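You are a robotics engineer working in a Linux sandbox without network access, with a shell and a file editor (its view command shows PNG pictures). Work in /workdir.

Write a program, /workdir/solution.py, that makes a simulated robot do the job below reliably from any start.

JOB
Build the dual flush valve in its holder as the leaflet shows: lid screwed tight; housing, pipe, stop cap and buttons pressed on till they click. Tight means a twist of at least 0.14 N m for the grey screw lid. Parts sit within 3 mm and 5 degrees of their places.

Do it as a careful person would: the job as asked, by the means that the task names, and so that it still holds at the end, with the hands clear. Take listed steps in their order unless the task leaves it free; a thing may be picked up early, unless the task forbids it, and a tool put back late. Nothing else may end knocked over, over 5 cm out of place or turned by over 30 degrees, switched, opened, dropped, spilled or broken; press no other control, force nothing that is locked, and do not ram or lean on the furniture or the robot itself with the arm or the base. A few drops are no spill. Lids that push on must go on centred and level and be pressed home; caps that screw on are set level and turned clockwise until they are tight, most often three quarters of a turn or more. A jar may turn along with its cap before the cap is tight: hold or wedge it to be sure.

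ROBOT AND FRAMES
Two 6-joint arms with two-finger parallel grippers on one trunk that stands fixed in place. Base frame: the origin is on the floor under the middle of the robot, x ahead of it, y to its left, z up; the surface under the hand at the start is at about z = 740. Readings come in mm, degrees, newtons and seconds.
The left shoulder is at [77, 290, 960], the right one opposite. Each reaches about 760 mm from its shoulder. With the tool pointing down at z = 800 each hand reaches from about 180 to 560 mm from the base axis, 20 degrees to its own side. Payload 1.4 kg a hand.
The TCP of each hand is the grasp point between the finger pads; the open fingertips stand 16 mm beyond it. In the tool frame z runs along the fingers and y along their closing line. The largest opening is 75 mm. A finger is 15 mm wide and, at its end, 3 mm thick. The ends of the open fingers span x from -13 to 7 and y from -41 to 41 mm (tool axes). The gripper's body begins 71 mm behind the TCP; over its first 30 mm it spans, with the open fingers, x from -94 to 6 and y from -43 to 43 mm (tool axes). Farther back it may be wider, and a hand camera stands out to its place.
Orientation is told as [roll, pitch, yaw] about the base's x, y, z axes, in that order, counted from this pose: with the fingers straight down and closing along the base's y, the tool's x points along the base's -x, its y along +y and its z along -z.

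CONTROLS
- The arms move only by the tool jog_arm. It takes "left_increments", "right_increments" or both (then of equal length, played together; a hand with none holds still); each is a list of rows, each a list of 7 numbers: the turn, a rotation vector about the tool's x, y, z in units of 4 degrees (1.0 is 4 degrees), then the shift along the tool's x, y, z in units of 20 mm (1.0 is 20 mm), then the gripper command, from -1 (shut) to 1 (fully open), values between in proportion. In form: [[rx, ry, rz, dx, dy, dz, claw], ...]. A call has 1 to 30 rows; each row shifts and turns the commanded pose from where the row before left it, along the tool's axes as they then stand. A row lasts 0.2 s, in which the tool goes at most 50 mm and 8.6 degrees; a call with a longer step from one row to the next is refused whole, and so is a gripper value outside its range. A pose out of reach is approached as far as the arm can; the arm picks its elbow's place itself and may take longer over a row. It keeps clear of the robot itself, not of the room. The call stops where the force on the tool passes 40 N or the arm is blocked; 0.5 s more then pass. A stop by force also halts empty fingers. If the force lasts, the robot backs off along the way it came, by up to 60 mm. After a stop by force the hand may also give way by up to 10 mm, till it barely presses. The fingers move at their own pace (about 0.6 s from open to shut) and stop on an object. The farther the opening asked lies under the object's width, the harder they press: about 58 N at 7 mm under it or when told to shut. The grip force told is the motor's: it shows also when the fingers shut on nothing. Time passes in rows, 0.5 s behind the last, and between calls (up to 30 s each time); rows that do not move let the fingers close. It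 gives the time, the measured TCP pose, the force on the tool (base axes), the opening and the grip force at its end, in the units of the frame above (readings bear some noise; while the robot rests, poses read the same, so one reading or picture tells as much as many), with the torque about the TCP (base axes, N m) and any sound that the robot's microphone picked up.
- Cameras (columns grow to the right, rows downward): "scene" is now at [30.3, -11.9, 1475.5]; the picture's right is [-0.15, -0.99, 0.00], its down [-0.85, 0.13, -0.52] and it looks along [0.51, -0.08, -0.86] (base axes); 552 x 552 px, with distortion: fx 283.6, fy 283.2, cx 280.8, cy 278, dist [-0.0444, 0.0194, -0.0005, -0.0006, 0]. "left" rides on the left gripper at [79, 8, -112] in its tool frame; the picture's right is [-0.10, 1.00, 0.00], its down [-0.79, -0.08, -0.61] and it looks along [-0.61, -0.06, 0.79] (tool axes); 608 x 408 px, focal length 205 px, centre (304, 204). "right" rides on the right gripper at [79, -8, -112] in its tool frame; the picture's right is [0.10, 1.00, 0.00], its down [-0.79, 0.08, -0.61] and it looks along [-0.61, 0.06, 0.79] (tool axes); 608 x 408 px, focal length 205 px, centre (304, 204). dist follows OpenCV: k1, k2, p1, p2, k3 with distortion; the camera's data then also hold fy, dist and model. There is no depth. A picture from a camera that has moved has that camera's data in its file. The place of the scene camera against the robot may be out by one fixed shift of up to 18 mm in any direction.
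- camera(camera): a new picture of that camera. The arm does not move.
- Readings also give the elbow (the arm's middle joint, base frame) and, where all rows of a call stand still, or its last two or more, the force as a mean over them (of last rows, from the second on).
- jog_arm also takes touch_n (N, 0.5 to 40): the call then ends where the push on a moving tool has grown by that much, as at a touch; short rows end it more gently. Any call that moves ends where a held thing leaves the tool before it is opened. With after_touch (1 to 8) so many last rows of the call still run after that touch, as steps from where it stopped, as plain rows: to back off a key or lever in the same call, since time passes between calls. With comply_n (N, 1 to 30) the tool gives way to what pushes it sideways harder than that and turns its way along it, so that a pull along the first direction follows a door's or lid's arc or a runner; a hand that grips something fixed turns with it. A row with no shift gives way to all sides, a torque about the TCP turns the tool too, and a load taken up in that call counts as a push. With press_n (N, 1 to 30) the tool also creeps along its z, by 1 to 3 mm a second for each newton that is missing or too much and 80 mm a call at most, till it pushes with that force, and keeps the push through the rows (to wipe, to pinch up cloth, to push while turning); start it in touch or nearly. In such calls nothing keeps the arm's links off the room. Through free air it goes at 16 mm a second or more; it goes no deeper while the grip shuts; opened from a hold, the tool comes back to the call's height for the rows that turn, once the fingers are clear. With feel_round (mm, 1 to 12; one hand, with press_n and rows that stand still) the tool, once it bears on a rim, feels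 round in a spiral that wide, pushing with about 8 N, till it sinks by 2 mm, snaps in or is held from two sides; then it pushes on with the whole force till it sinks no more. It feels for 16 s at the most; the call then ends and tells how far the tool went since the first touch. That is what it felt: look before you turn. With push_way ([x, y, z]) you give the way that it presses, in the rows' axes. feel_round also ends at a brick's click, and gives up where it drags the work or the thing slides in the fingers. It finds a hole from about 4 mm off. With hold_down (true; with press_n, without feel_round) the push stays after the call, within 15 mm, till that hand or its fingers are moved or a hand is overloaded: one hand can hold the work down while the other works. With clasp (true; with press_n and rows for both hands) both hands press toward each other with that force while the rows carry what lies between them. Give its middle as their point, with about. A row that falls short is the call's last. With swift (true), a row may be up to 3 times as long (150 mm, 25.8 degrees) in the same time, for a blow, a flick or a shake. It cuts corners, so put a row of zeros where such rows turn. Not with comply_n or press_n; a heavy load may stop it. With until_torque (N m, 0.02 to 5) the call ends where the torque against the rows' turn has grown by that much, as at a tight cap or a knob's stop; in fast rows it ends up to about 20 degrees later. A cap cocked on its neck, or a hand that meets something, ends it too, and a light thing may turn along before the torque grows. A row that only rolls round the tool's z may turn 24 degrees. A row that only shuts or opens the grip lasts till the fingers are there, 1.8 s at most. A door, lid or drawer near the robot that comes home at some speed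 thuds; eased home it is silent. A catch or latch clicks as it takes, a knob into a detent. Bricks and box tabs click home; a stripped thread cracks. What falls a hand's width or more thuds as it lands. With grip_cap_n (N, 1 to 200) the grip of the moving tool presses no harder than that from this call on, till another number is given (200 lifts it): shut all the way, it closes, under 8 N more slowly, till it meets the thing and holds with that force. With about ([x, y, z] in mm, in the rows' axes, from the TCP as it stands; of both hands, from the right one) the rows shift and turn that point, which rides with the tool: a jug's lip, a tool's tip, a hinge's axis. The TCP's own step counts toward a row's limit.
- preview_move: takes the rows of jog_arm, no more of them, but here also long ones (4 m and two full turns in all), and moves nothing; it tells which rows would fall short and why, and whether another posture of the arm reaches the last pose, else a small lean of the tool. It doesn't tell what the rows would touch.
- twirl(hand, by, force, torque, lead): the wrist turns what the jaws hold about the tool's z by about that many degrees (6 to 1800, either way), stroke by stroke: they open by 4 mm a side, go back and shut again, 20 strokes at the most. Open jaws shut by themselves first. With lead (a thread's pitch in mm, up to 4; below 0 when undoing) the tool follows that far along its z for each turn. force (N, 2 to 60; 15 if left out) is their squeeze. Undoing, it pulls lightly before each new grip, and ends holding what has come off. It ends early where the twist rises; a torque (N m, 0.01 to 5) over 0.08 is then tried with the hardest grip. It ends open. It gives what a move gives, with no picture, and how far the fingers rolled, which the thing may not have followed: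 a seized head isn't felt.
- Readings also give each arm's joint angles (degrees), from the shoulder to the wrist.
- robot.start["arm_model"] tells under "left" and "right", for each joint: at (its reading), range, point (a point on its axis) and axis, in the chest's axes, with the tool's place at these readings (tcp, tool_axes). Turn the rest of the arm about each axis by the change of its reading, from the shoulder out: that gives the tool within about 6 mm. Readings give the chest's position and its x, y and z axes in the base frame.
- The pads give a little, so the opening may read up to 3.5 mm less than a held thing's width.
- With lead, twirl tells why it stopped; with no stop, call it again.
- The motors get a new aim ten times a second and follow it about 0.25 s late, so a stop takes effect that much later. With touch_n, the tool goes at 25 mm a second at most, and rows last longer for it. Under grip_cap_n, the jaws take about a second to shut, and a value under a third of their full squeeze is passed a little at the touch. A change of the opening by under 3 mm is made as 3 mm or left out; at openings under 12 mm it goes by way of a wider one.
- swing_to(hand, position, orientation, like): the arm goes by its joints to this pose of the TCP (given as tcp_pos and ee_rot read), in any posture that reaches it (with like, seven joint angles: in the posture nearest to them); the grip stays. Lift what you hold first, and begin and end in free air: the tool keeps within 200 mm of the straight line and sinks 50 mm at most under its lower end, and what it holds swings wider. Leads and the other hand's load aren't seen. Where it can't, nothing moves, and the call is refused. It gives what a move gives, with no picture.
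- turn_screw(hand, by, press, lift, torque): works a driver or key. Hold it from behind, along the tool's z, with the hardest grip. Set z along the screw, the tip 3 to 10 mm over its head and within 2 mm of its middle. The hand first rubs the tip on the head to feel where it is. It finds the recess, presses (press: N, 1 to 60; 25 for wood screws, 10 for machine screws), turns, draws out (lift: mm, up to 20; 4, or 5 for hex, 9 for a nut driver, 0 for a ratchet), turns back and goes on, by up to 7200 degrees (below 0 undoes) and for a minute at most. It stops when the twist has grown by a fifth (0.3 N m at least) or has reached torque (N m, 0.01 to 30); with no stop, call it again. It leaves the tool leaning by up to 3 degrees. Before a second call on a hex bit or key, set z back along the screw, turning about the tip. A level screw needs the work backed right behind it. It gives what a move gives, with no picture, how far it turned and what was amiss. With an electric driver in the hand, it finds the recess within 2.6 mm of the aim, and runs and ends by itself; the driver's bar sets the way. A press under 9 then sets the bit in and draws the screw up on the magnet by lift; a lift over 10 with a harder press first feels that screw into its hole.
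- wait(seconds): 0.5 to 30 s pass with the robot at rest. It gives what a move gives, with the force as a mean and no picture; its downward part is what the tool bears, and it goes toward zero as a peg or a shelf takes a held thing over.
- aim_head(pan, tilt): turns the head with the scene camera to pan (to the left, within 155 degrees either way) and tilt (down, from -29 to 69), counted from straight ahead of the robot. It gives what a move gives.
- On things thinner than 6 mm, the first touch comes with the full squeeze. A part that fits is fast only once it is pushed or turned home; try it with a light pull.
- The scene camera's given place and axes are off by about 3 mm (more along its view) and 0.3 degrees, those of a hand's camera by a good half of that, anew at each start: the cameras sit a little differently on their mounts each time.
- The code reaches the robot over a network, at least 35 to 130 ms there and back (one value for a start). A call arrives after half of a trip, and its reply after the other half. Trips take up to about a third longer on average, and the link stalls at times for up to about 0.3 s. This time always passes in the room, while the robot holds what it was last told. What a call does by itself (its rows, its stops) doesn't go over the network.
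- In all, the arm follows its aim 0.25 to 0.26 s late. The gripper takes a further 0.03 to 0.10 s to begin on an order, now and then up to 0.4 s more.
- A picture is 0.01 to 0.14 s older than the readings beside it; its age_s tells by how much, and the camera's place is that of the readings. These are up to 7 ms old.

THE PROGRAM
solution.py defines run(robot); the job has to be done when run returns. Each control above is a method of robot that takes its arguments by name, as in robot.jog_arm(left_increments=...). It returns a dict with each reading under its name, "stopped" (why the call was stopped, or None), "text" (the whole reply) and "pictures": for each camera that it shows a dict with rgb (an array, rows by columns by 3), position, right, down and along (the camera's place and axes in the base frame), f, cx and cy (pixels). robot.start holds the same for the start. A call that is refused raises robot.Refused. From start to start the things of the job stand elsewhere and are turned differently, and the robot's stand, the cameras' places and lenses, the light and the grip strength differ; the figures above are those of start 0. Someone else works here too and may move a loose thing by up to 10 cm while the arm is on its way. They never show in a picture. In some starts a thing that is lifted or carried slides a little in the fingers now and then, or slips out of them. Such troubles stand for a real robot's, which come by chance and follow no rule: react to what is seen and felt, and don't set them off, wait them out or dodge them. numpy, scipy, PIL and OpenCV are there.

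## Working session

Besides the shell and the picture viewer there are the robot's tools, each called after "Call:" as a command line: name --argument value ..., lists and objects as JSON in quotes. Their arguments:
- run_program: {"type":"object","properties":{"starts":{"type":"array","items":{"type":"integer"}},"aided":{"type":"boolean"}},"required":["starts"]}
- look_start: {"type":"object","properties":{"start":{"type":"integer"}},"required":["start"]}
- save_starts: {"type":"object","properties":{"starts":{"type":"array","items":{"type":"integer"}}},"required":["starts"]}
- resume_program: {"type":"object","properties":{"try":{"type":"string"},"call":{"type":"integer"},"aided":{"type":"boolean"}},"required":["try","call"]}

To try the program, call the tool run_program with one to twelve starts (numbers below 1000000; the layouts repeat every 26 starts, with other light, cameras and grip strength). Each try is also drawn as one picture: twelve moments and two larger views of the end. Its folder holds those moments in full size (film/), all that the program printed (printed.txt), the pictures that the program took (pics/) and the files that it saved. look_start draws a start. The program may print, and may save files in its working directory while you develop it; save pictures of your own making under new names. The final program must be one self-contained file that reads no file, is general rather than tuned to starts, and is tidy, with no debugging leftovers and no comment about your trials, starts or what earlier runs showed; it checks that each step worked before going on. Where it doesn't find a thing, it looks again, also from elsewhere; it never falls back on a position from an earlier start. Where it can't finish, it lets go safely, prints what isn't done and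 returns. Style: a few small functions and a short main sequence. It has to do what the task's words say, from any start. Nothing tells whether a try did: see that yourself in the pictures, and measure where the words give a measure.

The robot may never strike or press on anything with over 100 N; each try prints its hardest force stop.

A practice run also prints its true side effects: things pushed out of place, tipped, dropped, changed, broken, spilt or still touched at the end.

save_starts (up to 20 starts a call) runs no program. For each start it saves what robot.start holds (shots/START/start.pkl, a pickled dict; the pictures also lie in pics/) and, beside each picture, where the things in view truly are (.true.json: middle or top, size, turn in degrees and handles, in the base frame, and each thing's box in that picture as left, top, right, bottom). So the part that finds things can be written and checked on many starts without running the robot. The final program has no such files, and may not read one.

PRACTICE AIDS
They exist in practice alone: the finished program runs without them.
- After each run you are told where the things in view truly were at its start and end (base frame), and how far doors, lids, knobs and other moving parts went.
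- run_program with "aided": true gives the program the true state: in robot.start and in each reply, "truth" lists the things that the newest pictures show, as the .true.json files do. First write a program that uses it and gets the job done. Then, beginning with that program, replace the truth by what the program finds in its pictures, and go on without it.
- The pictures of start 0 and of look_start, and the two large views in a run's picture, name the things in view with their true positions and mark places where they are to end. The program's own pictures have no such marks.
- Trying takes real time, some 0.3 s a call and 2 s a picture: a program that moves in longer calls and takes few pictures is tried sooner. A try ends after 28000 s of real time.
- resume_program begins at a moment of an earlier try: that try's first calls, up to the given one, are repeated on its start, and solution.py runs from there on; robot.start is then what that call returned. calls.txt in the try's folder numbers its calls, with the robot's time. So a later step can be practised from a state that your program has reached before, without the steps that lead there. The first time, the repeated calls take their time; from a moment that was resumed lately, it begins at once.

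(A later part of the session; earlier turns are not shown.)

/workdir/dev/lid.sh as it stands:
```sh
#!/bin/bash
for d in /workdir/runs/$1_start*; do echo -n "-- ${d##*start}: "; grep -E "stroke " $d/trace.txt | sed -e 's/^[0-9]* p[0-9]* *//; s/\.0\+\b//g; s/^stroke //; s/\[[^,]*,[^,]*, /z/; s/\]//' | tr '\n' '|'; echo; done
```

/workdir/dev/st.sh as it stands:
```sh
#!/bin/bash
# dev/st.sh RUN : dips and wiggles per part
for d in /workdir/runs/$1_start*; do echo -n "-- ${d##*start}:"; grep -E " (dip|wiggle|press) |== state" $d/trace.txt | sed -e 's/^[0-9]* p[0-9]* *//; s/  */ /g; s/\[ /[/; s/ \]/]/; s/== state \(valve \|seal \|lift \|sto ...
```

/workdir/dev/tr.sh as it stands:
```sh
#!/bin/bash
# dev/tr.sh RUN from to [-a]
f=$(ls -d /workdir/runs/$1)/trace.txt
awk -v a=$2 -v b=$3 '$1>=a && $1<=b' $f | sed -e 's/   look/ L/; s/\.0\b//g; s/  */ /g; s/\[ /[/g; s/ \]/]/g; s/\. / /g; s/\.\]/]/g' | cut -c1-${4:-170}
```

Call:
run_program --starts '[69,70,71,72,73,74,75,76,77,82,94,55]' --aided true

```text
start 69: the program ran to its end; ended at 1346 s after 677 calls; force stops 0; side effects: none; picture: runs/034_start69/film.png
truly, at the start (base frame, mm): valve seat middle [302.0, 1.0, 798.0], turned -55.0 degrees; red seal washer middle [492.0, -244.0, 758.0], turned -159.0 degrees; grey lift tube middle [516.0, 56.0, 755.0], turned -46.0 degrees; blue float middle [389.0, 74.0, 755.0], turned -109.0 degrees; steel ring weight middle [256.0, -229.0, 744.0], turned -64.0 degrees; green float middle [196.0, -424.0, 754.0], turned -113.0 degrees; white valve housing middle [661.0, -31.0, 768.0], turned -133.0 degrees; black overflow pipe middle [387.0, -286.0, 808.0], turned -159.0 degrees; yellow stop cap middle [180.0, -243.0, 747.0], turned -160.0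 degrees; grey screw lid middle [459.0, 221.0, 751.0], turned 135.0 degrees; large flush button middle [541.0, -93.0, 748.0], turned -163.0 degrees; small flush button middle [564.0, 210.0, 748.0], turned -124.0 degrees; valve carton middle [355.0, -709.0, 790.0], turned -141.0 degrees; peg board middle [438.0, -266.0, 757.0], turned -159.0 degrees
truly, at the end (base frame, mm): valve seat middle [420.0, -71.0, 806.0], turned -135.0 degrees; red seal washer middle [422.0, -68.0, 780.0], turned 163.0 degrees; grey lift tube middle [422.0, -69.0, 830.0], turned -151.0 degrees; green float middle [456.0, -35.0, 820.0], turned 18.0 degrees; white valve housing middle [422.0, -69.0, 828.0], turned 136.0 degrees; black overflow pipe middle [389.0, -102.0, 831.0], turned -129.0 degrees; yellow stop cap middle [456.0, -35.0, 862.0], turned -25.0 degrees; grey screw lid middle [422.0, -69.0, 886.0], turned -135.0 degrees; large flush button middle [430.0, -61.0, 898.0], turned -133.0 degrees; small flush button middle [411.0, -79.0, 898.0], turned -134.0 degrees; valve carton middle [355.0, -709.0, 790.0], turned -141.0 degrees; peg board middle [437.0, -266.0, 757.0], turned -158.0 degrees
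337 Trying again: the fingers missed the green float.
677 The valve is built.
1756 s 152 pics 177 cpu

start 70: the program ran to its end; ended at 1220 s after 622 calls; force stops 0; side effects: none; picture: runs/034_start70/film.png
truly, at the start (base frame, mm): valve seat middle [370.0, 153.0, 798.0], turned 173.0 degrees; red seal washer middle [614.0, -148.0, 758.0], turned -98.0 degrees; grey lift tube middle [288.0, -336.0, 788.0], turned 134.0 degrees; blue float middle [308.0, -160.0, 755.0], turned 130.0 degrees; steel ring weight middle [481.0, -183.0, 744.0], turned 124.0 degrees; green float middle [446.0, -261.0, 754.0], turned 6.0 degrees; white valve housing middle [307.0, 338.0, 768.0], turned -121.0 degrees; black overflow pipe middle [597.0, -260.0, 808.0], turned -98.0 degrees; yellow stop cap middle [315.0, -99.0, 747.0], turned 61.0 degrees; grey screw lid middle [618.0, -5.0, 751.0], turned 41.0 degrees; large flush button middle [273.0, 7.0, 748.0], turned -169.0 degrees; small flush button middle [530.0, 279.0, 748.0], turned 129.0 degrees
truly, at the end (base frame, mm): valve seat middle [447.0, -53.0, 806.0], turned -91.0 degrees; grey lift tube middle [447.0, -50.0, 830.0], turned 58.0 degrees; green float middle [448.0, -3.0, 820.0], turned 92.0 degrees; white valve housing middle [447.0, -50.0, 828.0], turned 180.0 degrees; black overflow pipe middle [447.0, -97.0, 831.0], turned -26.0 degrees; yellow stop cap middle [448.0, -2.0, 862.0], turned 60.0 degrees; grey screw lid middle [447.0, -50.0, 886.0], turned -90.0 degrees; large flush button middle [447.0, -40.0, 898.0], turned -88.0 degrees; small flush button middle [447.0, -65.0, 898.0], turned -89.0 degrees
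349 Trying again: the screw lid lies differently.
515 Trying again: the small button is not where it was.
622 The valve is built.
1659 s 156 pics 161 cpu

start 71: the program ran to its end; ended at 1252 s after 621 calls; force stops 0; side effects: none; picture: runs/034_start71/film.png
truly, at the start (base frame, mm): valve seat middle [348.0, 214.0, 798.0], turned 172.0 degrees; red seal washer middle [511.0, -325.0, 758.0], turned -76.0 degrees; grey lift tube middle [285.0, -360.0, 788.0], turned 148.0 degrees; blue float middle [480.0, -222.0, 755.0], turned 36.0 degrees; steel ring weight middle [373.0, -472.0, 744.0], turned 141.0 degrees; green float middle [432.0, -367.0, 754.0], turned 136.0 degrees; white valve housing middle [509.0, 54.0, 768.0], turned 151.0 degrees; black overflow pipe middle [538.0, -435.0, 808.0], turned -76.0 degrees; yellow stop cap middle [575.0, -233.0, 747.0], turned 145.0 degrees; grey screw lid middle [544.0, -139.0, 751.0], turned 4.0 degrees; large flush button middle [243.0, 163.0, 748.0], turned 71.0 degrees; small flush button middle [307.0, 56.0, 748.0], turned -11.0 degrees; peg board middle [525.0, -381.0, 757.0], turned -76.0 degrees
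truly, at the end (base frame, mm): valve seat middle [397.0, -153.0, 806.0], turned -91.0 degrees; red seal washer middle [397.0, -151.0, 780.0], turned 141.0 degrees; grey lift tube middle [397.0, -150.0, 830.0], turned -154.0 degrees; blue float middle [397.0, -150.0, 825.0], turned -9.0 degrees; steel ring weight middle [397.0, -151.0, 845.0], turned 95.0 degrees; green float middle [398.0, -103.0, 820.0], turned -39.0 degrees; white valve housing middle [397.0, -150.0, 828.0], turned -68.0 degrees; black overflow pipe middle [396.0, -197.0, 831.0], turned 13.0 degrees; yellow stop cap middle [398.0, -102.0, 862.0], turned 129.0 degrees; grey screw lid middle [397.0, -150.0, 886.0], turned -92.0 degrees; large flush button middle [398.0, -140.0, 898.0], turned -92.0 degrees; small flush button middle [397.0, -166.0, 898.0], turned -94.0 degrees; peg board middle [525.0, -382.0, 757.0], turned -76.0 degrees
621 The valve is built.
1683 s 149 pics 148 cpu

start 72: the program ran to its end; ended at 1346 s after 683 calls; force stops 0; side effects: none; picture: runs/034_start72/film.png
truly, at the start (base frame, mm): valve seat middle [493.0, 145.0, 798.0], turned -20.0 degrees; red seal washer middle [450.0, -215.0, 758.0], turned -92.0 degrees; grey lift tube middle [618.0, -285.0, 788.0], turned -45.0 degrees; blue float middle [352.0, -175.0, 755.0], turned 12.0 degrees; steel ring weight middle [288.0, -216.0, 744.0], turned 110.0 degrees; green float middle [552.0, -86.0, 754.0], turned 126.0 degrees; white valve housing middle [360.0, 235.0, 768.0], turned -95.0 degrees; black overflow pipe middle [445.0, -328.0, 808.0], turned -92.0 degrees; yellow stop cap middle [345.0, -71.0, 747.0], turned 124.0 degrees; grey screw lid middle [591.0, 37.0, 751.0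], turned -104.0 degrees; large flush button middle [291.0, -28.0, 748.0], turned 70.0 degrees; small flush button middle [287.0, 30.0, 748.0], turned 96.0 degrees; peg board middle [447.0, -273.0, 757.0], turned -92.0 degrees
truly, at the end (base frame, mm): valve seat middle [447.0, -53.0, 806.0], turned -91.0 degrees; grey lift tube middle [447.0, -50.0, 830.0], turned -11.0 degrees; green float middle [448.0, -2.0, 820.0], turned 110.0 degrees; white valve housing middle [447.0, -50.0, 828.0], turned 89.0 degrees; black overflow pipe middle [446.0, -97.0, 831.0], turned -18.0 degrees; yellow stop cap middle [448.0, -2.0, 862.0], turned -85.0 degrees; grey screw lid middle [447.0, -50.0, 886.0], turned -91.0 degrees; large flush button middle [447.0, -39.0, 898.0], turned -91.0 degrees; small flush button middle [447.0, -65.0, 898.0], turned -92.0 degrees; peg board middle [446.0, -273.0, 757.0], turned -93.0 degrees
683 The valve is built.
1932 s 159 pics 153 cpu

start 73: the program ran to its end; ended at 1779 s after 849 calls; force stops 0; side effects: none; picture: runs/034_start73/film.png
truly, at the start (base frame, mm): valve seat middle [496.0, -38.0, 798.0], turned -80.0 degrees; red seal washer middle [642.0, -295.0, 758.0], turned -76.0 degrees; grey lift tube middle [527.0, -560.0, 788.0], turned 60.0 degrees; blue float middle [532.0, -460.0, 755.0], turned 161.0 degrees; steel ring weight middle [368.0, -152.0, 744.0], turned 172.0 degrees; green float middle [315.0, -196.0, 754.0], turned -91.0 degrees; white valve housing middle [503.0, 131.0, 768.0], turned -30.0 degrees; black overflow pipe middle [669.0, -404.0, 808.0], turned -76.0 degrees; yellow stop cap middle [536.0, -337.0, 747.0], turned -123.0 degrees; grey screw lid middle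 [629.0, -103.0, 751.0], turned -136.0 degrees; large flush button middle [639.0, 74.0, 748.0], turned 180.0 degrees; small flush button middle [370.0, -11.0, 748.0], turned -179.0 degrees
truly, at the end (base frame, mm): valve seat middle [497.0, -204.0, 806.0], turned -90.0 degrees; grey lift tube middle [497.0, -201.0, 830.0], turned 85.0 degrees; green float middle [498.0, -153.0, 820.0], turned 12.0 degrees; white valve housing middle [497.0, -201.0, 828.0], turned 0.0 degrees; black overflow pipe middle [497.0, -248.0, 831.0], turned 28.0 degrees; yellow stop cap middle [497.0, -153.0, 862.0], turned -110.0 degrees; grey screw lid middle [497.0, -201.0, 886.0], turned -90.0 degrees; large flush button middle [497.0, -190.0, 898.0], turned -89.0 degrees; small flush button middle [497.0, -216.0, 898.0], turned -90.0 degrees
212 Trying again: the housing is not where it was.
222 Trying again: the housing lies differently.
380 Trying again: the screw lid lies differently.
393 Trying again: the screw lid is not where it was.
745 Trying again: the large button does not go on.
849 The valve is built.
2497 s 207 pics 211 cpu

start 74: the program ran to its end; ended at 1324 s after 647 calls; force stops 0; side effects: none; picture: runs/034_start74/film.png
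truly, at the start (base frame, mm): valve seat middle [580.0, 63.0, 798.0], turned -132.0 degrees; red seal washer middle [523.0, -228.0, 758.0], turned -78.0 degrees; grey lift tube middle [342.0, -187.0, 788.0], turned 83.0 degrees; blue float middle [615.0, -61.0, 755.0], turned 35.0 degrees; steel ring weight middle [494.0, -473.0, 744.0], turned -82.0 degrees; green float middle [651.0, -253.0, 754.0], turned -157.0 degrees; white valve housing middle [578.0, 199.0, 768.0], turned -155.0 degrees; black overflow pipe middle [546.0, -339.0, 808.0], turned -78.0 degrees; yellow stop cap middle [381.0, -285.0, 747.0], turned 23.0 degrees; grey screw lid middle [358.0, 30.0, 751.0], turned 8.0 degrees; large flush button middle [379.0, 208.0, 748.0], turned 45.0 degrees; small flush button middle [477.0, 310.0, 748.0], turned -164.0 degrees; peg board middle [535.0, -285.0, 757.0], turned -78.0 degrees
truly, at the end (base frame, mm): valve seat middle [497.0, -103.0, 806.0], turned -91.0 degrees; grey lift tube middle [498.0, -101.0, 830.0], turned -23.0 degrees; green float middle [499.0, -53.0, 820.0], turned -65.0 degrees; white valve housing middle [497.0, -100.0, 828.0], turned 89.0 degrees; black overflow pipe middle [496.0, -147.0, 831.0], turned -5.0 degrees; yellow stop cap middle [498.0, -52.0, 862.0], turned 99.0 degrees; grey screw lid middle [497.0, -100.0, 886.0], turned -91.0 degrees; large flush button middle [498.0, -90.0, 898.0], turned -91.0 degrees; small flush button middle [497.0, -116.0, 898.0], turned -92.0 degrees
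94 Trying again: stopped in row 2 (right hand): the held thing left the tool; the commanded pose is now the measured one.
105 Trying again: the seal washer has settled by itself.
647 The valve is built.
1731 s 154 pics 158 cpu

start 75: the program ran to its end; ended at 1389 s after 664 calls; force stops 0; side effects: none; picture: runs/034_start75/film.png
truly, at the start (base frame, mm): valve seat middle [358.0, 588.0, 798.0], turned -159.0 degrees; red seal washer middle [478.0, 11.0, 758.0], turned -100.0 degrees; grey lift tube middle [328.0, 189.0, 788.0], turned -128.0 degrees; blue float middle [623.0, -73.0, 755.0], turned 88.0 degrees; steel ring weight middle [368.0, -110.0, 744.0], turned -75.0 degrees; green float middle [448.0, -201.0, 754.0], turned -96.0 degrees; white valve housing middle [446.0, 479.0, 768.0], turned -11.0 degrees; black overflow pipe middle [458.0, -101.0, 808.0], turned -100.0 degrees; yellow stop cap middle [295.0, 55.0, 747.0], turned 126.0 degrees; grey screw lid middle [664.0, 379.0, 751.0], turned -9.0 degrees; large flush button middle [715.0, 452.0, 748.0], turned 178.0 degrees; small flush button middle [538.0, 379.0, 748.0], turned 174.0 degrees; peg board middle [467.0, -46.0, 757.0], turned -100.0 degrees
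truly, at the end (base frame, mm): valve seat middle [447.0, 147.0, 806.0], turned -91.0 degrees; green float middle [448.0, 198.0, 820.0], turned -127.0 degrees; white valve housing middle [447.0, 150.0, 828.0], turned 89.0 degrees; black overflow pipe middle [446.0, 103.0, 831.0], turned -26.0 degrees; yellow stop cap middle [448.0, 198.0, 862.0], turned -71.0 degrees; grey screw lid middle [447.0, 150.0, 886.0], turned -90.0 degrees; large flush button middle [447.0, 160.0, 898.0], turned -90.0 degrees; small flush button middle [447.0, 135.0, 898.0], turned -93.0 degrees
664 The valve is built.
1925 s 165 pics 238 cpu

start 76: the program ran to its end; ended at 1464 s after 749 calls; force stops 0; side effects: none; picture: runs/034_start76/film.png
truly, at the start (base frame, mm): valve seat middle [473.0, 131.0, 798.0], turned 62.0 degrees; red seal washer middle [590.0, -302.0, 758.0], turned -101.0 degrees; grey lift tube middle [632.0, -153.0, 788.0], turned -43.0 degrees; blue float middle [348.0, -171.0, 755.0], turned 7.0 degrees; steel ring weight middle [489.0, -315.0, 744.0], turned -53.0 degrees; green float middle [354.0, -416.0, 754.0], turned -92.0 degrees; white valve housing middle [581.0, 310.0, 768.0], turned -167.0 degrees; black overflow pipe middle [568.0, -413.0, 808.0], turned -101.0 degrees; yellow stop cap middle [417.0, -114.0, 747.0], turned 128.0 degrees; grey screw lid middle [364.0, 256.0, 751.0], turned -62.0 degrees; large flush button middle [631.0, -27.0, 748.0], turned 73.0 degrees; small flush button middle [388.0, 22.0, 748.0], turned -162.0 degrees; peg board middle [579.0, -359.0, 757.0], turned -101.0 degrees
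truly, at the end (base frame, mm): valve seat middle [497.0, -103.0, 806.0], turned -91.0 degrees; grey lift tube middle [498.0, -100.0, 830.0], turned -32.0 degrees; blue float middle [498.0, -100.0, 825.0], turned -2.0 degrees; green float middle [498.0, -52.0, 820.0], turned 87.0 degrees; white valve housing middle [497.0, -100.0, 828.0], turned 89.0 degrees; black overflow pipe middle [497.0, -147.0, 831.0], turned -11.0 degrees; yellow stop cap middle [498.0, -52.0, 862.0], turned 113.0 degrees; grey screw lid middle [497.0, -100.0, 886.0], turned -90.0 degrees; large flush button middle [497.0, -90.0, 898.0], turned -90.0 degrees; small flush button middle [497.0, -115.0, 898.0], turned -90.0 degrees
120 Trying again: stopped in row 2 (right hand): the held thing left the tool; the commanded pose is now the measured one.
135 Trying again: stopped in row 4 (right hand): the held thing left the tool; the commanded pose is now the measured one.
152 Trying again: the seal washer has settled by itself.
749 The valve is built.
2018 s 169 pics 178 cpu

start 77: the program ran to its end; ended at 1343 s after 649 calls; force stops 0; side effects: none; picture: runs/034_start77/film.png
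truly, at the start (base frame, mm): valve seat middle [323.0, 173.0, 798.0], turned 87.0 degrees; red seal washer middle [470.0, -173.0, 758.0], turned -118.0 degrees; grey lift tube middle [570.0, -142.0, 788.0], turned -118.0 degrees; blue float middle [338.0, -393.0, 755.0], turned -152.0 degrees; steel ring weight middle [236.0, -194.0, 744.0], turned 118.0 degrees; green float middle [323.0, -200.0, 754.0], turned 173.0 degrees; white valve housing middle [497.0, 232.0, 768.0], turned 128.0 degrees; black overflow pipe middle [418.0, -273.0, 808.0], turned -118.0 degrees; yellow stop cap middle [274.0, -49.0, 747.0], turned -15.0 degrees; grey screw lid middle [480.0, 358.0, 751.0], turned -65.0 degrees; large flush button middle [259.0, 22.0, 748.0], turned -142.0 degrees; small flush button middle [334.0, 399.0, 748.0], turned -150.0 degrees; peg board middle [443.0, -225.0, 757.0], turned -118.0 degrees; valve leaflet middle [717.0, 90.0, 873.0], turned -89.0 degrees
truly, at the end (base frame, mm): valve seat middle [397.0, -3.0, 806.0], turned -91.0 degrees; green float middle [398.0, 48.0, 820.0], turned 174.0 degrees; white valve housing middle [397.0, 0.0, 828.0], turned 89.0 degrees; black overflow pipe middle [397.0, -47.0, 831.0], turned -42.0 degrees; yellow stop cap middle [398.0, 48.0, 862.0], turned 151.0 degrees; grey screw lid middle [397.0, 0.0, 886.0], turned -91.0 degrees; large flush button middle [397.0, 11.0, 898.0], turned -90.0 degrees; small flush button middle [397.0, -15.0, 898.0], turned -90.0 degrees
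649 The valve is built.
1893 s 162 pics 203 cpu

start 82: the program ran to its end; ended at 1325 s after 651 calls; force stops 0; side effects: none; picture: runs/034_start82/film.png
truly, at the start (base frame, mm): valve seat middle [348.0, 242.0, 798.0], turned 42.0 degrees; red seal washer middle [496.0, -124.0, 758.0], turned -76.0 degrees; grey lift tube middle [545.0, -29.0, 788.0], turned 41.0 degrees; blue float middle [508.0, 72.0, 755.0], turned -166.0 degrees; steel ring weight middle [395.0, -137.0, 744.0], turned 7.0 degrees; green float middle [333.0, -284.0, 754.0], turned 112.0 degrees; white valve housing middle [649.0, 245.0, 768.0], turned -141.0 degrees; black overflow pipe middle [523.0, -234.0, 808.0], turned -76.0 degrees; yellow stop cap middle [422.0, -243.0, 747.0], turned -19.0 degrees; grey screw lid middle [290.0, -148.0, 751.0], turned 168.0 degrees; large flush button middle [245.0, 129.0, 748.0], turned 13.0 degrees; small flush button middle [326.0, -23.0, 748.0], turned -68.0 degrees; peg board middle [510.0, -181.0, 757.0], turned -76.0 degrees
truly, at the end (base frame, mm): valve seat middle [397.0, -3.0, 806.0], turned -91.0 degrees; green float middle [398.0, 48.0, 820.0], turned -160.0 degrees; white valve housing middle [397.0, 0.0, 828.0], turned 89.0 degrees; black overflow pipe middle [396.0, -47.0, 831.0], turned -3.0 degrees; yellow stop cap middle [399.0, 48.0, 862.0], turned 69.0 degrees; grey screw lid middle [397.0, 0.0, 886.0], turned -90.0 degrees; large flush button middle [397.0, 10.0, 898.0], turned -91.0 degrees; small flush button middle [398.0, -15.0, 898.0], turned -90.0 degrees
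36 Trying again: the valve seat is not where it was.
651 The valve is built.
1842 s 165 pics 198 cpu

start 94: the program ran to its end; ended at 1347 s after 642 calls; force stops 0; side effects: none; picture: runs/034_start94/film.png
truly, at the start (base frame, mm): valve seat middle [610.0, 36.0, 798.0], turned 115.0 degrees; red seal washer middle [594.0, -190.0, 758.0], turned -115.0 degrees; grey lift tube middle [386.0, -276.0, 788.0], turned 93.0 degrees; blue float middle [400.0, -100.0, 755.0], turned 1.0 degrees; steel ring weight middle [338.0, -415.0, 744.0], turned -169.0 degrees; green float middle [638.0, -424.0, 754.0], turned -26.0 degrees; white valve housing middle [446.0, 129.0, 768.0], turned -31.0 degrees; black overflow pipe middle [545.0, -292.0, 808.0], turned -115.0 degrees; yellow stop cap middle [405.0, -412.0, 747.0], turned -29.0 degrees; grey screw lid middle [313.0, -81.0, 751.0], turned 4.0 degrees; large flush button middle [705.0, 242.0, 748.0], turned 119.0 degrees; small flush button middle [420.0, 15.0, 748.0], turned -140.0 degrees
truly, at the end (base frame, mm): valve seat middle [497.0, -103.0, 806.0], turned -91.0 degrees; grey lift tube middle [497.0, -100.0, 830.0], turned 61.0 degrees; blue float middle [497.0, -100.0, 825.0], turned 177.0 degrees; green float middle [498.0, -53.0, 820.0], turned 64.0 degrees; white valve housing middle [497.0, -100.0, 828.0], turned 178.0 degrees; black overflow pipe middle [496.0, -147.0, 831.0], turned -40.0 degrees; yellow stop cap middle [498.0, -52.0, 862.0], turned 57.0 degrees; grey screw lid middle [497.0, -100.0, 886.0], turned -91.0 degrees; large flush button middle [497.0, -90.0, 898.0], turned -90.0 degrees; small flush button middle [497.0, -116.0, 898.0], turned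 -90.0 degrees
240 Trying again: the housing is not where it was.
642 The valve is built.
1827 s 160 pics 195 cpu

start 55: the program ran to its end; ended at 1483 s after 701 calls; force stops 0; side effects: none; picture: runs/034_start55/film.png
truly, at the start (base frame, mm): valve seat middle [437.0, 166.0, 798.0], turned 148.0 degrees; red seal washer middle [576.0, -192.0, 758.0], turned -113.0 degrees; grey lift tube middle [412.0, -194.0, 788.0], turned 174.0 degrees; blue float middle [259.0, -167.0, 755.0], turned -62.0 degrees; steel ring weight middle [272.0, -243.0, 744.0], turned 45.0 degrees; green float middle [413.0, -132.0, 754.0], turned 13.0 degrees; white valve housing middle [448.0, 420.0, 768.0], turned 24.0 degrees; black overflow pipe middle [533.0, -297.0, 808.0], turned -113.0 degrees; yellow stop cap middle [336.0, -141.0, 747.0], turned 116.0 degrees; grey screw lid middle [578.0, 158.0, 751.0], turned -165.0 degrees; large flush button middle [609.0, 300.0, 748.0], turned 132.0 degrees; small flush button middle [285.0, 76.0, 748.0], turned -140.0 degrees; peg board middle [554.0, -246.0, 757.0], turned -113.0 degrees
truly, at the end (base frame, mm): valve seat middle [447.0, -3.0, 806.0], turned -90.0 degrees; grey lift tube middle [447.0, 1.0, 830.0], turned 157.0 degrees; green float middle [447.0, 48.0, 820.0], turned -108.0 degrees; white valve housing middle [447.0, 0.0, 828.0], turned 90.0 degrees; black overflow pipe middle [447.0, -47.0, 831.0], turned -33.0 degrees; yellow stop cap middle [447.0, 48.0, 862.0], turned -4.0 degrees; grey screw lid middle [447.0, 0.0, 886.0], turned -91.0 degrees; large flush button middle [447.0, 11.0, 898.0], turned -92.0 degrees; small flush button middle [447.0, -15.0, 898.0], turned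 -89.0 degrees
701 The valve is built.
2005 s 163 pics 190 cpu
```

```bash
cd /workdir; dev/st.sh 034 400; dev/lid.sh 034 | cut -c1-220; echo; dev/tr.sh 034_start74 78 118; echo; dev/tr.sh 034_start76 100 165
```

```text
-- 55:| seat d14.3 p | washer | tube d40.1 w-0.3 p | blue d62.3 p | ring d33.4 | housing d1.6 P | green d53 p | cap d7.6 P | pipe d8.8 P | lid d4.9 p | small d7.8 d8 w8.6 d8 d7.6 w2.4 P | large d2.3 P 

-- 69:| seat d9.5 p | washer | tube d38.7 p | blue d59.7 p | ring d32.4 | housing d3.5 P | green d50.6 | cap d5 P | pipe d7.8 P | lid d5.2 p | small d7.4 d8.1 P | large d7.6 P 

-- 70:| seat d15.3 p | washer | tube d39 w-2.1 p | blue d59.9 w-0.8 p | ring d37.6 | housing d1.9 P | green d50.3 p | cap d6.6 P | pipe d12.9 P | lid d5.1 p | small d1.7 P | large d6 P 

-- 71:| seat d16.8 d15.8 w-0.1 p | washer | tube d37.1 p | blue d59.8 p | ring d32.8 | housing d2.1 P | green d54.3 p | cap d3.3 P | pipe d5.9 P | lid d6.3 p | small d6.8 P | large d2.3 P 

-- 72:| seat d12.1 p | washer | tube d37.2 p | blue d60.7 p | ring d32.6 | housing d7.2 d7.2 w7.4 d7.7 d2 P | green d57.3 p | cap d1.9 P | pipe d7.9 w4.7 P | lid d5.8 p | small d7.4 P | large d6.6 d6.8 P 

-- 73:| seat d10.2 p | washer | tube d36.1 p | blue d60.7 p | ring d33.3 w1.6 | housing d1.9 P | green d54.1 w-1.2 p | cap d3.5 p P | pipe d9.3 P | lid d5.5 p | small d5.8 P | large d10.7 d6 w6.2 d5.6 d7.1 w5.2 d5.8 d7.4 w5.8 d8.4 d6 w5.8 d9.4 d9.1 w9.1 d9.6 d9.7 w9.2 d7 P 

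-- 74:| seat d14.9 p | washer | tube d40.9 p | blue d59.1 p | ring d34 | housing d5.4 P | green d50.1 | cap d6.5 P | pipe d8.6 P | lid d7.8 p | small d6.9 P | large d7.1 w-2.5 P 

-- 75:| seat d11.7 p | washer | tube d35.9 p | blue d61.8 w0.2 p | ring d30.8 | housing d1.5 P | green d52.4 p | cap d3.2 P | pipe d12.6 P | lid d6.8 p | small d7 P | large d7.3 d7.3 w1 P 

-- 76:| seat d13.2 p | washer | tube d38.8 p | blue d67.1 w-0.8 p | ring d33 | housing d9.6 d4 P | green d56.7 | cap d1 P | pipe d11.2 p P | lid d5.8 p | small d3.9 P | large d5.3 d1.1 P 

-- 77:| seat d10.8 p | washer | tube d39.4 p | blue d61.1 p | ring d29.4 | housing d1.8 P | green d52.8 p | cap d1.8 P | pipe d12.6 P | lid d5.8 p | small d9.9 d7.9 P | large d1.6 P 

-- 82:| seat d11.6 w0.6 p | washer | tube d39.2 p | blue d63.4 p | ring d29.2 w2.7 | housing d5.1 P | green d56 p | cap d6.6 p P | pipe d7.3 P | lid d5 p | small d8.2 d8.5 w8.5 d8.9 d8.6 w3.2 P | large d7.9 P 

-- 94:| seat d11.1 p | washer | tube d41.5 w-0.7 p | blue d60.7 w-1.1 p | ring d31.1 | housing d1.9 P | green d53.5 | cap d7.2 P | pipe d11.7 p P | lid d7.2 p | small d4.9 P | large d5.5 P 

-- 55: plan_stroke right 75 30|10 10 8 10 14 /25 -165 z891|6 12 11 13 8 /25 120 z890|11 10 10 13 10 /25 46 z890|10 11 11 13 13 /25 -28 z889|12 9 9 10 12 /25 -102 z889|10 7 13 12 11 /25 -175 z888|8 4 11 11 14 /25 111 z887
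-- 69: plan_stroke right 105 7.50|12 12 12 7 9 8 9 /25 121 z891|10 9 12 13 7 11 9 /25 17 z890|11 12 8 11 10 7 11 /25 -87 z889|10 12 12 8 13 12 8 /25 168 z888|10 11 9 11 7 7 9 /25 64 z887|13 9 7 13 14 12 8 /25 -40 z886|15
-- 70: plan_stroke right 90 7.50|10 7 8 12 8 10 /25 -179 z891|12 13 11 10 8 11 /25 92 z890|7 10 13 14 12 11 /25 3 z889|10 9 13 8 12 10 /25 -86 z889|10 12 10 10 11 12 /25 -176 z888|10 8 10 12 11 11 /25 95 z887|9 13 11 10 
-- 71: plan_stroke right 90 7.50|6 10 5 8 12 11 /21 179 z891|10 6 9 11 7 14 /21 89 z890|9 10 6 9 10 12 /21 0 z889|10 7 8 10 10 9 /21 -90 z889|7 9 9 7 12 10 /21 180 z888|10 11 10 7 9 10 /21 90 z887|10 10 9 6 8 11 /21 0 z8
-- 72: plan_stroke left 75 30|15 12 11 10 12 /26 -166 z891|18 12 13 11 11 /26 120 z890|16 14 14 10 9 /26 45 z890|13 15 12 7 14 /26 -29 z889|10 16 14 12 14 /26 -103 z889|12 14 14 12 11 /26 -178 z888|14 14 16 8 9 /26 107 z
-- 73: plan_stroke right 90 7.50|4 10 8 7 8 8 /22 -179 z891|7 8 8 7 10 12 /22 92 z890|9 7 7 9 9 11 /22 3 z889|5 8 10 10 13 10 /22 -87 z889|11 10 6 9 11 10 /22 -176 z888|9 6 7 9 12 9 /22 94 z887|5 8 9 7 13 10 /22 4 z887|1
-- 74: plan_stroke right 75 15|11 8 12 11 14 /23 -164 z891|10 12 6 13 11 /23 122 z890|8 10 12 10 10 /23 47 z890|9 9 11 14 13 /23 -28 z889|9 12 12 14 8 /23 -102 z889|7 10 12 13 11 /23 -177 z888|9 13 8 12 12 /23 109 z887|5
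-- 75: plan_stroke left 90 7.50|8 8 10 9 11 9 /24 -178 z891|10 7 8 10 12 9 /24 93 z890|8 8 5 6 12 6 /24 3 z889|9 8 10 11 10 10 /24 -87 z889|10 2 13 9 12 5 /24 -176 z888|8 7 7 8 10 9 /24 94 z887|8 8 6 8 12 11 /24 4 z886|9
-- 76: plan_stroke right 45 30|9 13 14 /26 -133 z891|11 13 14 /26 -177 z891|12 12 10 /26 139 z891|10 9 13 /26 94 z890|13 10 10 /26 50 z890|11 13 11 /26 5 z889|12 11 8 /26 -40 z889|6 11 11 /26 -85 z889|8 14 12 /26 -130 z8
-- 77: plan_stroke left 90 7.50|10 11 10 10 10 11 /24 -178 z891|13 9 10 10 11 7 /24 92 z890|9 14 11 12 11 11 /24 4 z889|13 10 10 8 16 12 /24 -85 z889|11 11 13 15 14 10 /24 -174 z888|13 13 11 13 8 9 /24 97 z887|14 15 8 9 
-- 82: plan_stroke right 105 7.50|11 9 12 15 9 10 11 /24 167 z891|11 11 11 10 12 7 13 /24 64 z890|10 13 10 10 12 15 11 /24 -40 z889|9 11 11 12 12 9 9 /24 -144 z888|9 9 12 9 12 12 9 /24 112 z887|9 12 10 11 12 9 11 /24 9 z
-- 94: plan_stroke right 75 15|12 9 9 10 9 /23 -165 z891|10 10 14 12 11 /23 120 z890|8 7 13 10 13 /23 45 z890|9 9 9 12 8 /23 -30 z889|11 9 8 12 7 /23 -105 z889|6 5 12 6 15 /23 180 z888|9 8 13 10 10 /23 104 z887|9 8 7 11 

78 p27 L seal washer None base 0.82 gap 42 off [-1.3 0.7 71] err [3.5 4.2 0.7] true [496, -99, 850] 0 -138.00
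79 p27 settle [-0.2 0.7 53.2] x1
80 p28 L seal washer None base 0.84 gap 42 off [-0 0.2 53.2] err [3.8 4.7 0.8] true [497, -100, 832] 0 -138.00
81 p28 slide [2.8 0.5 20.7]
82 p28 settle [0.3 0.1 8.6] x1
83 p29 L seal washer None base 0.91 gap 44 off [-0 0.4 8] err [3.8 4 0.6] true [497, -99, 787] 0 -138.00
87 p29 settle [3.4 1.3 4.4] x4
93 p29 said ['stopped in row 2 (right hand): the held thing left the tool; the commanded pose is now the measured one']
94 p29 PRINT Trying again: stopped in row 2 (right hand): the held thing left the tool; the commanded pose is now the measured one.
97 p29 plan seal washer right tilt 38 [0 0 5.7] False
100 p30 L seal washer 0.92 base 0.83 gap 59 JUMP 5.77 off [0.3 -0.1 -0.3] err [4.1 4.5 -0.7] true [497, -100, 780] 0 -126.00
103 p31 L seal washer 0.95 base 0.80 gap 59 off [0.4 -0 -0.4] err [4.1 4.6 -0.8] true [497, -100, 780] 0 -126.00
105 p32 L seal washer 0.91 base 0.82 gap 59 off [0.5 0.1 -0.5] err [4.2 4.7 -0.9] true [497, -100, 780] 0 -126.00
105 p32 PRINT Trying again: the seal washer has settled by itself.
108 p32 == state lift tube
108 p32 plan lift tube right tilt 15 [0 0 52.5] False
110 p33 L lift tube 0.80 base 0.82 gap 36 err [4.2 4.5 -0.8] true [342, -187, 788] 0 83.00
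113 p34 L lift tube 0.84 base 0.82 gap 36 err [4.2 4.4 -0.8] true [342, -187, 788] 0 83.00
116 p35 L lift tube 0.87 base 0.81 gap 36 err [4.1 4.4 -0.8] true [342, -187, 788] 0 83.00
117 p35 shut 0 -> 18.90

100 p31 settle [0.6 0.7 54.9] x1
101 p32 L seal washer None base 0.83 gap 41 off [0.6 1.4 54.9] err [3.3 9.4 0.5] true [498, -98, 834] 0 -25.00
102 p32 slide [1.5 0.2 21]
104 p32 settle [0.1 -0.4 10.7] x2
105 p33 L seal washer None base 0.83 gap 43 off [0.5 -0.3 10.8] err [3.2 9.6 0.3] true [498, -100, 790] 0 -25.00
107 p33 settle [-2.9 0.7 4.7] x2
114 p33 shut 43 -> 47.00
119 p33 said ['stopped in row 2 (right hand): the held thing left the tool; the commanded pose is now the measured one']
120 p33 PRINT Trying again: stopped in row 2 (right hand): the held thing left the tool; the commanded pose is now the measured one.
123 p33 plan seal washer right tilt 15 [0 0 4.5] False
126 p34 L seal washer 0.93 base 0.87 gap 59 JUMP 3.64 off [0.2 2.1 3.5] err [2.9 12.1 3] true [498, -100, 780] 0 -27.00
129 p35 L seal washer 0.91 base 0.89 gap 59 off [0.3 1.8 2.8] err [3 11.7 2.3] true [498, -100, 780] 0 -27.00
132 p36 L seal washer 0.87 base 0.84 gap 59 off [0.5 1.1 1.8] err [3.2 11 1.3] true [498, -100, 780] 0 -27.00
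133 p36 shut 0 -> 42.60
134 p36 said ['stopped in row 4 (right hand): the held thing left the tool; the commanded pose is now the measured one']
135 p36 TROUBLE in land stopped in row 4 (right hand): the held thing left the tool; the commanded pose is now the measured one
135 p36 PRINT Trying again: stopped in row 4 (right hand): the held thing left the tool; the commanded pose is now the measured one.
142 p37 plan seal washer right tilt 7 [0 0 3.8] False
144 p38 L seal washer 0.92 base 0.86 gap 59 off [0.2 -0.1 0.9] err [3.8 9.8 0.4] true [497, -100, 780] 0 -25.00
147 p39 L seal washer 0.93 base 0.88 gap 59 off [0.3 -0.3 0.3] err [3.9 9.6 -0.2] true [497, -100, 780] 0 -25.00
152 p40 L seal washer 0.90 base 0.88 gap 59 off [0.4 -0.3 0] err [4 9.6 -0.5] true [497, -100, 780] 0 -24.00
152 p40 PRINT Trying again: the seal washer has settled by itself.
155 p40 == state lift tube
155 p40 plan lift tube right tilt 30 [0 0 53.4] False
157 p41 L lift tube 0.83 base None gap 36 err [4 11.3 -1.1] true [632, -153, 788] 0 -43.00
161 p42 L lift tube 0.81 base None gap 36 err [4.3 11.2 -1.1] true [632, -153, 788] 0 -43.00
164 p43 L lift tube 0.80 base None gap 36 err [4.4 11.3 -1.1] true [632, -153, 788] 0 -43.00
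165 p43 shut 0 -> 19.00
```

```bash
cd /workdir && dev/tr.sh 034_start69 322 350; echo; dev/tr.sh 034_start70 338 360; echo; dev/tr.sh 034_start70 508 530
```

```text
323 p83 said ["right hand out of reach, approached as far as the arm can: row 1 (row 1: the arm would meet the robot's body; short by 19 mm and 3 degrees)"]
325 p83 said ["right hand out of reach, approached as far as the arm can: row 1 (row 1: the arm would meet the robot's body; short by 18 mm and 3 degrees)"]
327 p83 said ["right hand out of reach, approached as far as the arm can: row 1 (row 1: the arm would meet the robot's body; short by 18 mm and 3 degrees)"]
329 p83 said ["right hand out of reach, approached as far as the arm can: row 1 (row 1: the arm would meet the robot's body; short by 18 mm and 3 degrees)"]
331 p83 said ["right hand out of reach, approached as far as the arm can: row 1 (row 1: the arm would meet the robot's body; short by 18 mm and 3 degrees)"]
333 p83 said ["right hand out of reach, approached as far as the arm can: row 1 (row 1: the arm would meet the robot's body; short by 18 mm and 3 degrees)"]
335 p83 shut 0 -> 0.00
337 p83 PRINT Trying again: the fingers missed the green float.
340 p83 said ["right hand out of reach, approached as far as the arm can: row 1 (row 1: the arm would meet the robot's body; short by 12 mm and 3 degrees)"]
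342 p83 said ["right hand out of reach, approached as far as the arm can: row 2 (row 2: the arm would meet the robot's body; short by 4 mm and 4 degrees)"]
346 p85 plan green float right tilt 7 [0 0 17.8] False
348 p86 L green float 0.76 base None gap 46 err [-0.6 -4.3 -0.5] true [219, -428, 754] 0 -45.00
350 p86 said ["right hand out of reach, approached as far as the arm can: row 1 (row 1: the arm would meet the robot's body; short by 10 mm and 2 degrees)"]

338 p103 L overflow pipe 0.84 base 1.00 gap 21 off [-0 -0.8 4.4] err [4.8 1.3 0.6] true [447, -97, 835] 1 -25.00
339 p103 slide [-0.3 -0.3 1.5]
340 p103 said ['heard: snap']
341 p103 press [0.6 -1.2 1.4] True
344 p104 L overflow pipe 0.86 base 1.00 gap 31 off [-0.1 -1.5 -0.7] err [4.6 2.3 -0.5] true [447, -97, 831] 0 -25.00
346 p105 L overflow pipe 0.87 base 0.95 gap 31 off [-0.1 -1.5 -1] err [4.6 2.2 -0.9] true [447, -97, 831] 0 -25.00
346 p105 == state screw lid
346 p105 plan screw lid right tilt 38 [0 0 12.7] False
349 p106 L screw lid 0.78 base None gap 73 JUMP 57.92 err [5 0.2 0.8] true [618, -5, 751] 0 41.00
349 p106 PRINT Trying again: the screw lid lies differently.
352 p106 plan screw lid left tilt 42 [-0 0 12.8] [355 105]
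357 p107 L screw lid 0.78 base None gap 75 err [6.1 1.3 0.8] true [618, -5, 751] 0 41.00

509 p123 stroke 34 /25 -91.00 [447, -50, 886]
511 p124 L screw lid 0.71 base 0.74 gap 70 off [0.2 0.4 0.5] err [5.6 2.1 0.3] true [447, -50, 886] 0 -91.00
511 p124 == state small button
511 p124 plan small button left tilt 7 [15.2 0 13.3] [339.9 105]
515 p125 L small button 0.01 base None gap 33 err [-54.7 66.2 3.9] true [594, 214, 748] 0 130.00
515 p125 PRINT Trying again: the small button is not where it was.
516 p125 shut 43.00 -> 43.00
520 p126 plan small button left tilt 23 [15.2 0 14.5] [339.9 105]
522 p127 L small button 0.89 base None gap 34 err [7.9 -1.1 3.8] true [594, 214, 748] 0 130.00
526 p128 L small button 0.92 base None gap 34 err [7.9 -0.9 3.8] true [594, 214, 748] 0 130.00
528 p129 L small button 0.96 base None gap 34 err [7.8 -0.7 3.8] true [594, 214, 748] 0 130.00
529 p129 shut 0 -> 16.70
```

```bash
cd /workdir && dev/tr.sh 034_start69 305 323; dev/tr.sh 034_start69 350 372; echo; dev/tr.sh 034_start73 660 849 150 | grep -v -E " (slide|settle) "
```

```text
306 p82 said ["right hand out of reach, approached as far as the arm can: row 1 (row 1: the arm would meet the robot's body; short by 12 mm and 2 degrees)"]
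308 p82 said ["right hand out of reach, approached as far as the arm can: row 1 (row 1: the arm would meet the robot's body; short by 18 mm and 3 degrees)"]
310 p82 said ["right hand out of reach, approached as far as the arm can: row 1 (row 1: the arm would meet the robot's body; short by 19 mm and 3 degrees)"]
312 p82 said ["right hand out of reach, approached as far as the arm can: row 1 (row 1: the arm would meet the robot's body; short by 19 mm and 3 degrees)"]
314 p82 said ["right hand out of reach, approached as far as the arm can: row 1 (row 1: the arm would meet the robot's body; short by 19 mm and 3 degrees)"]
316 p83 L green float None base None gap 47 err [-0.3 -3 -0.4] true [196, -424, 754] 0 -113.00
317 p83 said ["right hand out of reach, approached as far as the arm can: row 1 (row 1: the arm would meet the robot's body; short by 19 mm and 3 degrees)"]
319 p83 said ["right hand out of reach, approached as far as the arm can: row 1 (row 1: the arm would meet the robot's body; short by 18 mm and 3 degrees)"]
321 p83 said ["right hand out of reach, approached as far as the arm can: row 1 (row 1: the arm would meet the robot's body; short by 18 mm and 3 degrees)"]
323 p83 said ["right hand out of reach, approached as far as the arm can: row 1 (row 1: the arm would meet the robot's body; short by 19 mm and 3 degrees)"]
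350 p86 said ["right hand out of reach, approached as far as the arm can: row 1 (row 1: the arm would meet the robot's body; short by 10 mm and 2 degrees)"]
355 p87 L green float 0.85 base None gap 46 JUMP 16.00 err [-0.2 -3.4 -0.9] true [217, -413, 754] 0 -40.00
358 p88 L green float 0.83 base None gap 46 err [0.1 -3.5 -0.9] true [217, -413, 754] 0 -40.00
359 p88 shut 0 -> 28.80
361 p89 L green float 0.93 base None gap 29 err [0 -3.5 -1.3] true [221, -415, 794] 2 -40.00
363 p90 L green float 0.83 base 0.84 gap 29 off [-2.8 7.6 86] err [-0.7 -4.1 -0.7] true [453, -28, 906] 1 21.00
365 p90 settle [0.1 0.2 68] x2
366 p91 L green float 0.79 base 0.83 gap 29 off [0.9 -1.1 67.7] err [-0.9 -3.7 -1] true [457, -37, 888] 2 20.00

665 p164 L large button 0.75 base 0.61 gap 48 off [0.8 0.6 10.1] err [-8 -2.4 0.7] true [499, -193, 910] 2 -89.00
668 p165 L large button 0.81 base 0.61 gap 48 off [0.6 0.7 11.4] err [-7.2 -2.3 1] true [498, -193, 911] 2 -89.00
669 p165 dip [-1.1 0.5 5.6]
671 p166 L large button 0.70 base 0.57 gap 48 off [-1 0.7 5.9] err [-7.8 -2.3 0.5] true [497, -193, 906] 2 -88.00
677 p167 L large button 0.74 base 0.60 gap 48 off [0.5 -0.8 10.4] err [-7.3 -2.8 0.9] true [498, -194, 910] 2 -88.00
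678 p167 dip [-0.6 -0.8 7.1]
680 p168 L large button 0.81 base 0.55 gap 48 off [-0.6 -1.2 6.2] err [-7.5 -2.3 -0.2] true [497, -195, 907] 2 -89.00
681 p168 wiggle [-0.6 0.9 5.2]
682 p169 L large button 0.68 base 0.57 gap 48 off [-0.5 0.8 5.2] err [-7.2 -2.3 0.9] true [497, -193, 905] 3 -89.00
687 p170 L large button 0.79 base 0.60 gap 48 off [0.5 0.5 11.1] err [-7.3 -2.6 0.7] true [498, -193, 911] 2 -88.00
692 p171 L large button 0.76 base 0.59 gap 48 off [-0.6 0 10.1] err [-7.4 -2.1 -0.2] true [497, -194, 911] 3 -88.00
693 p171 dip [-1.3 -0.1 5.8]
695 p172 L large button 0.75 base 0.60 gap 48 off [-0.9 -0.3 5.5] err [-6.7 -2.4 0.1] true [496, -194, 906] 3 -88.00
701 p173 L large button 0.78 base 0.59 gap 48 off [2 -0.3 10.4] err [-6.8 -2.4 -0] true [499, -194, 911] 3 -88.00
710 p174 L large button 0.78 base 0.60 gap 48 off [0.9 0 10.3] err [-7 -3.1 0.9] true [498, -193, 910] 3 -88.00
711 p174 dip [-0.2 0.7 7.4]
713 p175 L large button 0.71 base 0.57 gap 48 off [-0.7 -0.1 5.8] err [-7.7 -2.2 -0.5] true [497, -194, 907] 3 -88.00
714 p175 wiggle [-0.3 -1.9 5.8]
715 p176 L large button 0.86 base 0.60 gap 48 off [-0.6 -2 6] err [-7.3 -2.1 0.6] true [497, -196, 906] 2 -89.00
722 p177 L large button 0.75 base 0.64 gap 48 off [0.2 1.9 10.4] err [-7.7 -2.2 -0] true [498, -192, 911] 3 -88.00
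723 p177 dip [-0 1.8 8.4]
725 p178 L large button 0.74 base 0.60 gap 48 off [0.1 1.8 8] err [-6.8 -2.3 -0.4] true [497, -192, 909] 3 -88.00
735 p179 L large button 0.80 base 0.59 gap 48 off [1.8 -2.5 10] err [-7.2 -2.6 0.6] true [499, -196, 910] 3 -88.00
740 p180 L large button 0.74 base 0.58 gap 48 off [0.7 -1.2 10.3] err [-7.2 -2.3 -0.1] true [498, -195, 911] 3 -88.00
741 p180 dip [-1.1 -1.6 6]
743 p181 L large button 0.84 base 0.61 gap 48 off [-1 -1.6 5.9] err [-6.9 -2.7 -0.5] true [496, -195, 907] 3 -88.00
744 p181 wiggle [-1.3 1.3 5.8]
745 p182 L large button 0.68 base 0.58 gap 48 off [-1.1 1.2 5.8] err [-6.9 -2.1 -0.5] true [496, -193, 907] 3 -88.00
745 p182 PRINT Trying again: the large button does not go on.
750 p183 L large button 0.92 base 0.63 gap 48 err [-3.7 -3.1 1.8] true [356, -119, 784] 1 -149.00
755 p183 plan large button right tilt 0 [0 0 12.5] False
757 p184 L large button 0.76 base 0.63 gap 64 err [-6 -4.6 3.9] true [359, -116, 748] 0 -149.00
760 p185 L large button 0.80 base None gap 64 err [-6 -4.6 3.9] true [359, -116, 748] 0 -149.00
762 p186 L large button 0.79 base None gap 64 err [-5.8 -4.8 3.9] true [359, -116, 748] 0 -149.00
763 p186 shut 0 -> 47.50
765 p187 L large button 0.86 base 0.68 gap 48 err [-6.6 -4.7 4.5] true [359, -115, 783] 0 -150.00
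767 p188 L large button 0.75 base 0.63 gap 48 off [-3 3.3 28.9] err [-6.8 -6.1 1.6] true [494, -187, 928] 2 -87.00
769 p189 L large button 0.73 base 0.55 gap 48 off [-0.1 2.4 14.2] err [-6.9 -5.9 2.8] true [497, -188, 912] 1 -88.00
779 p190 L large button 0.74 base 0.56 gap 48 off [1 -0.4 10.5] err [-6.6 -6.6 3.1] true [498, -190, 908] 1 -88.00
785 p191 L large button 0.73 base 0.55 gap 48 off [-0.3 0.2 10] err [-6.9 -6.1 2.6] true [497, -190, 908] 0 -88.00
791 p192 L large button 0.75 base 0.59 gap 48 off [0.7 0.7 10.8] err [-7 -6.6 2.4] true [498, -189, 909] 1 -88.00
792 p192 dip [0.2 1.2 9.4]
794 p193 L large button 0.76 base 0.58 gap 48 off [0.3 0.8 9.2] err [-6.4 -5.5 1.9] true [497, -190, 908] 1 -89.00
803 p194 L large button 0.82 base 0.55 gap 48 off [0.4 -0.2 10.4] err [-7.2 -6.4 2.9] true [498, -190, 908] 1 -89.00
804 p194 dip [0.7 0 9.1]
806 p195 L large button 0.81 base 0.54 gap 48 off [0.5 -0.2 8.8] err [-6.3 -6.3 2.2] true [497, -190, 907] 2 -88.00
807 p195 wiggle [-2.6 -0 9.1]
808 p196 L large button 0.81 base 0.41 gap 48 off [-2.2 -0.5 9.1] err [-6.8 -5.7 1.6] true [495, -191, 908] 1 -89.00
811 p197 L large button 0.76 base 0.57 gap 48 off [0.4 1.5 10.5] err [-7.1 -5.9 3.1] true [498, -189, 908] 1 -89.00
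816 p198 L large button 0.73 base 0.62 gap 48 off [0.5 1.1 10.3] err [-7 -6.2 2.9] true [498, -189, 908] 1 -89.00
817 p198 dip [1.1 1.2 9.6]
819 p199 L large button 0.84 base 0.61 gap 48 off [0.7 1.3 9.7] err [-7 -6.1 2.3] true [498, -189, 908] 1 -89.00
824 p200 L large button 0.85 base 0.58 gap 48 off [0.6 -0.7 10.6] err [-6.9 -6 3.1] true [498, -191, 908] 1 -89.00
825 p200 dip [1.1 -0.7 9.7]
827 p201 L large button 0.83 base 0.59 gap 48 off [0.4 -0.7 9.3] err [-7.2 -6 1.9] true [498, -191, 908] 2 -89.00
828 p201 wiggle [-4.8 -1.8 9.2]
829 p202 L large button 0.87 base 0.30 gap 48 off [-4.5 -1.1 9.1] err [-6.9 -6.4 1.7] true [493, -191, 908] 1 -89.00
834 p203 L large button 0.85 base 0.55 gap 48 off [-0.2 -0.3 9.5] err [-6.7 -6.5 3] true [497, -190, 907] 1 -89.00
837 p204 L large button 0.81 base 0.53 gap 48 off [-0.3 0.1 9.5] err [-6.8 -6.2 3] true [497, -190, 907] 1 -89.00
838 p204 dip [-0.8 0.5 7]
840 p205 L large button 0.94 base 0.50 gap 48 off [-0.4 0.6 0.8] err [-6.8 -5.7 2.3] true [497, -190, 899] 1 -89.00
842 p205 said ['heard: snap']
843 p205 press [-2.8 1.3 -0.4] True
846 p206 L large button 0.87 base 0.57 gap 58 off [-0.4 -0.1 0.2] err [-6.7 -6.2 2.7] true [497, -190, 898] 0 -89.00
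848 p207 L large button 0.79 base 0.61 gap 58 off [-0.4 -0.1 0.2] err [-6.8 -6.3 2.6] true [497, -190, 898] 0 -89.00
849 p207 PRINT The valve is built.
```

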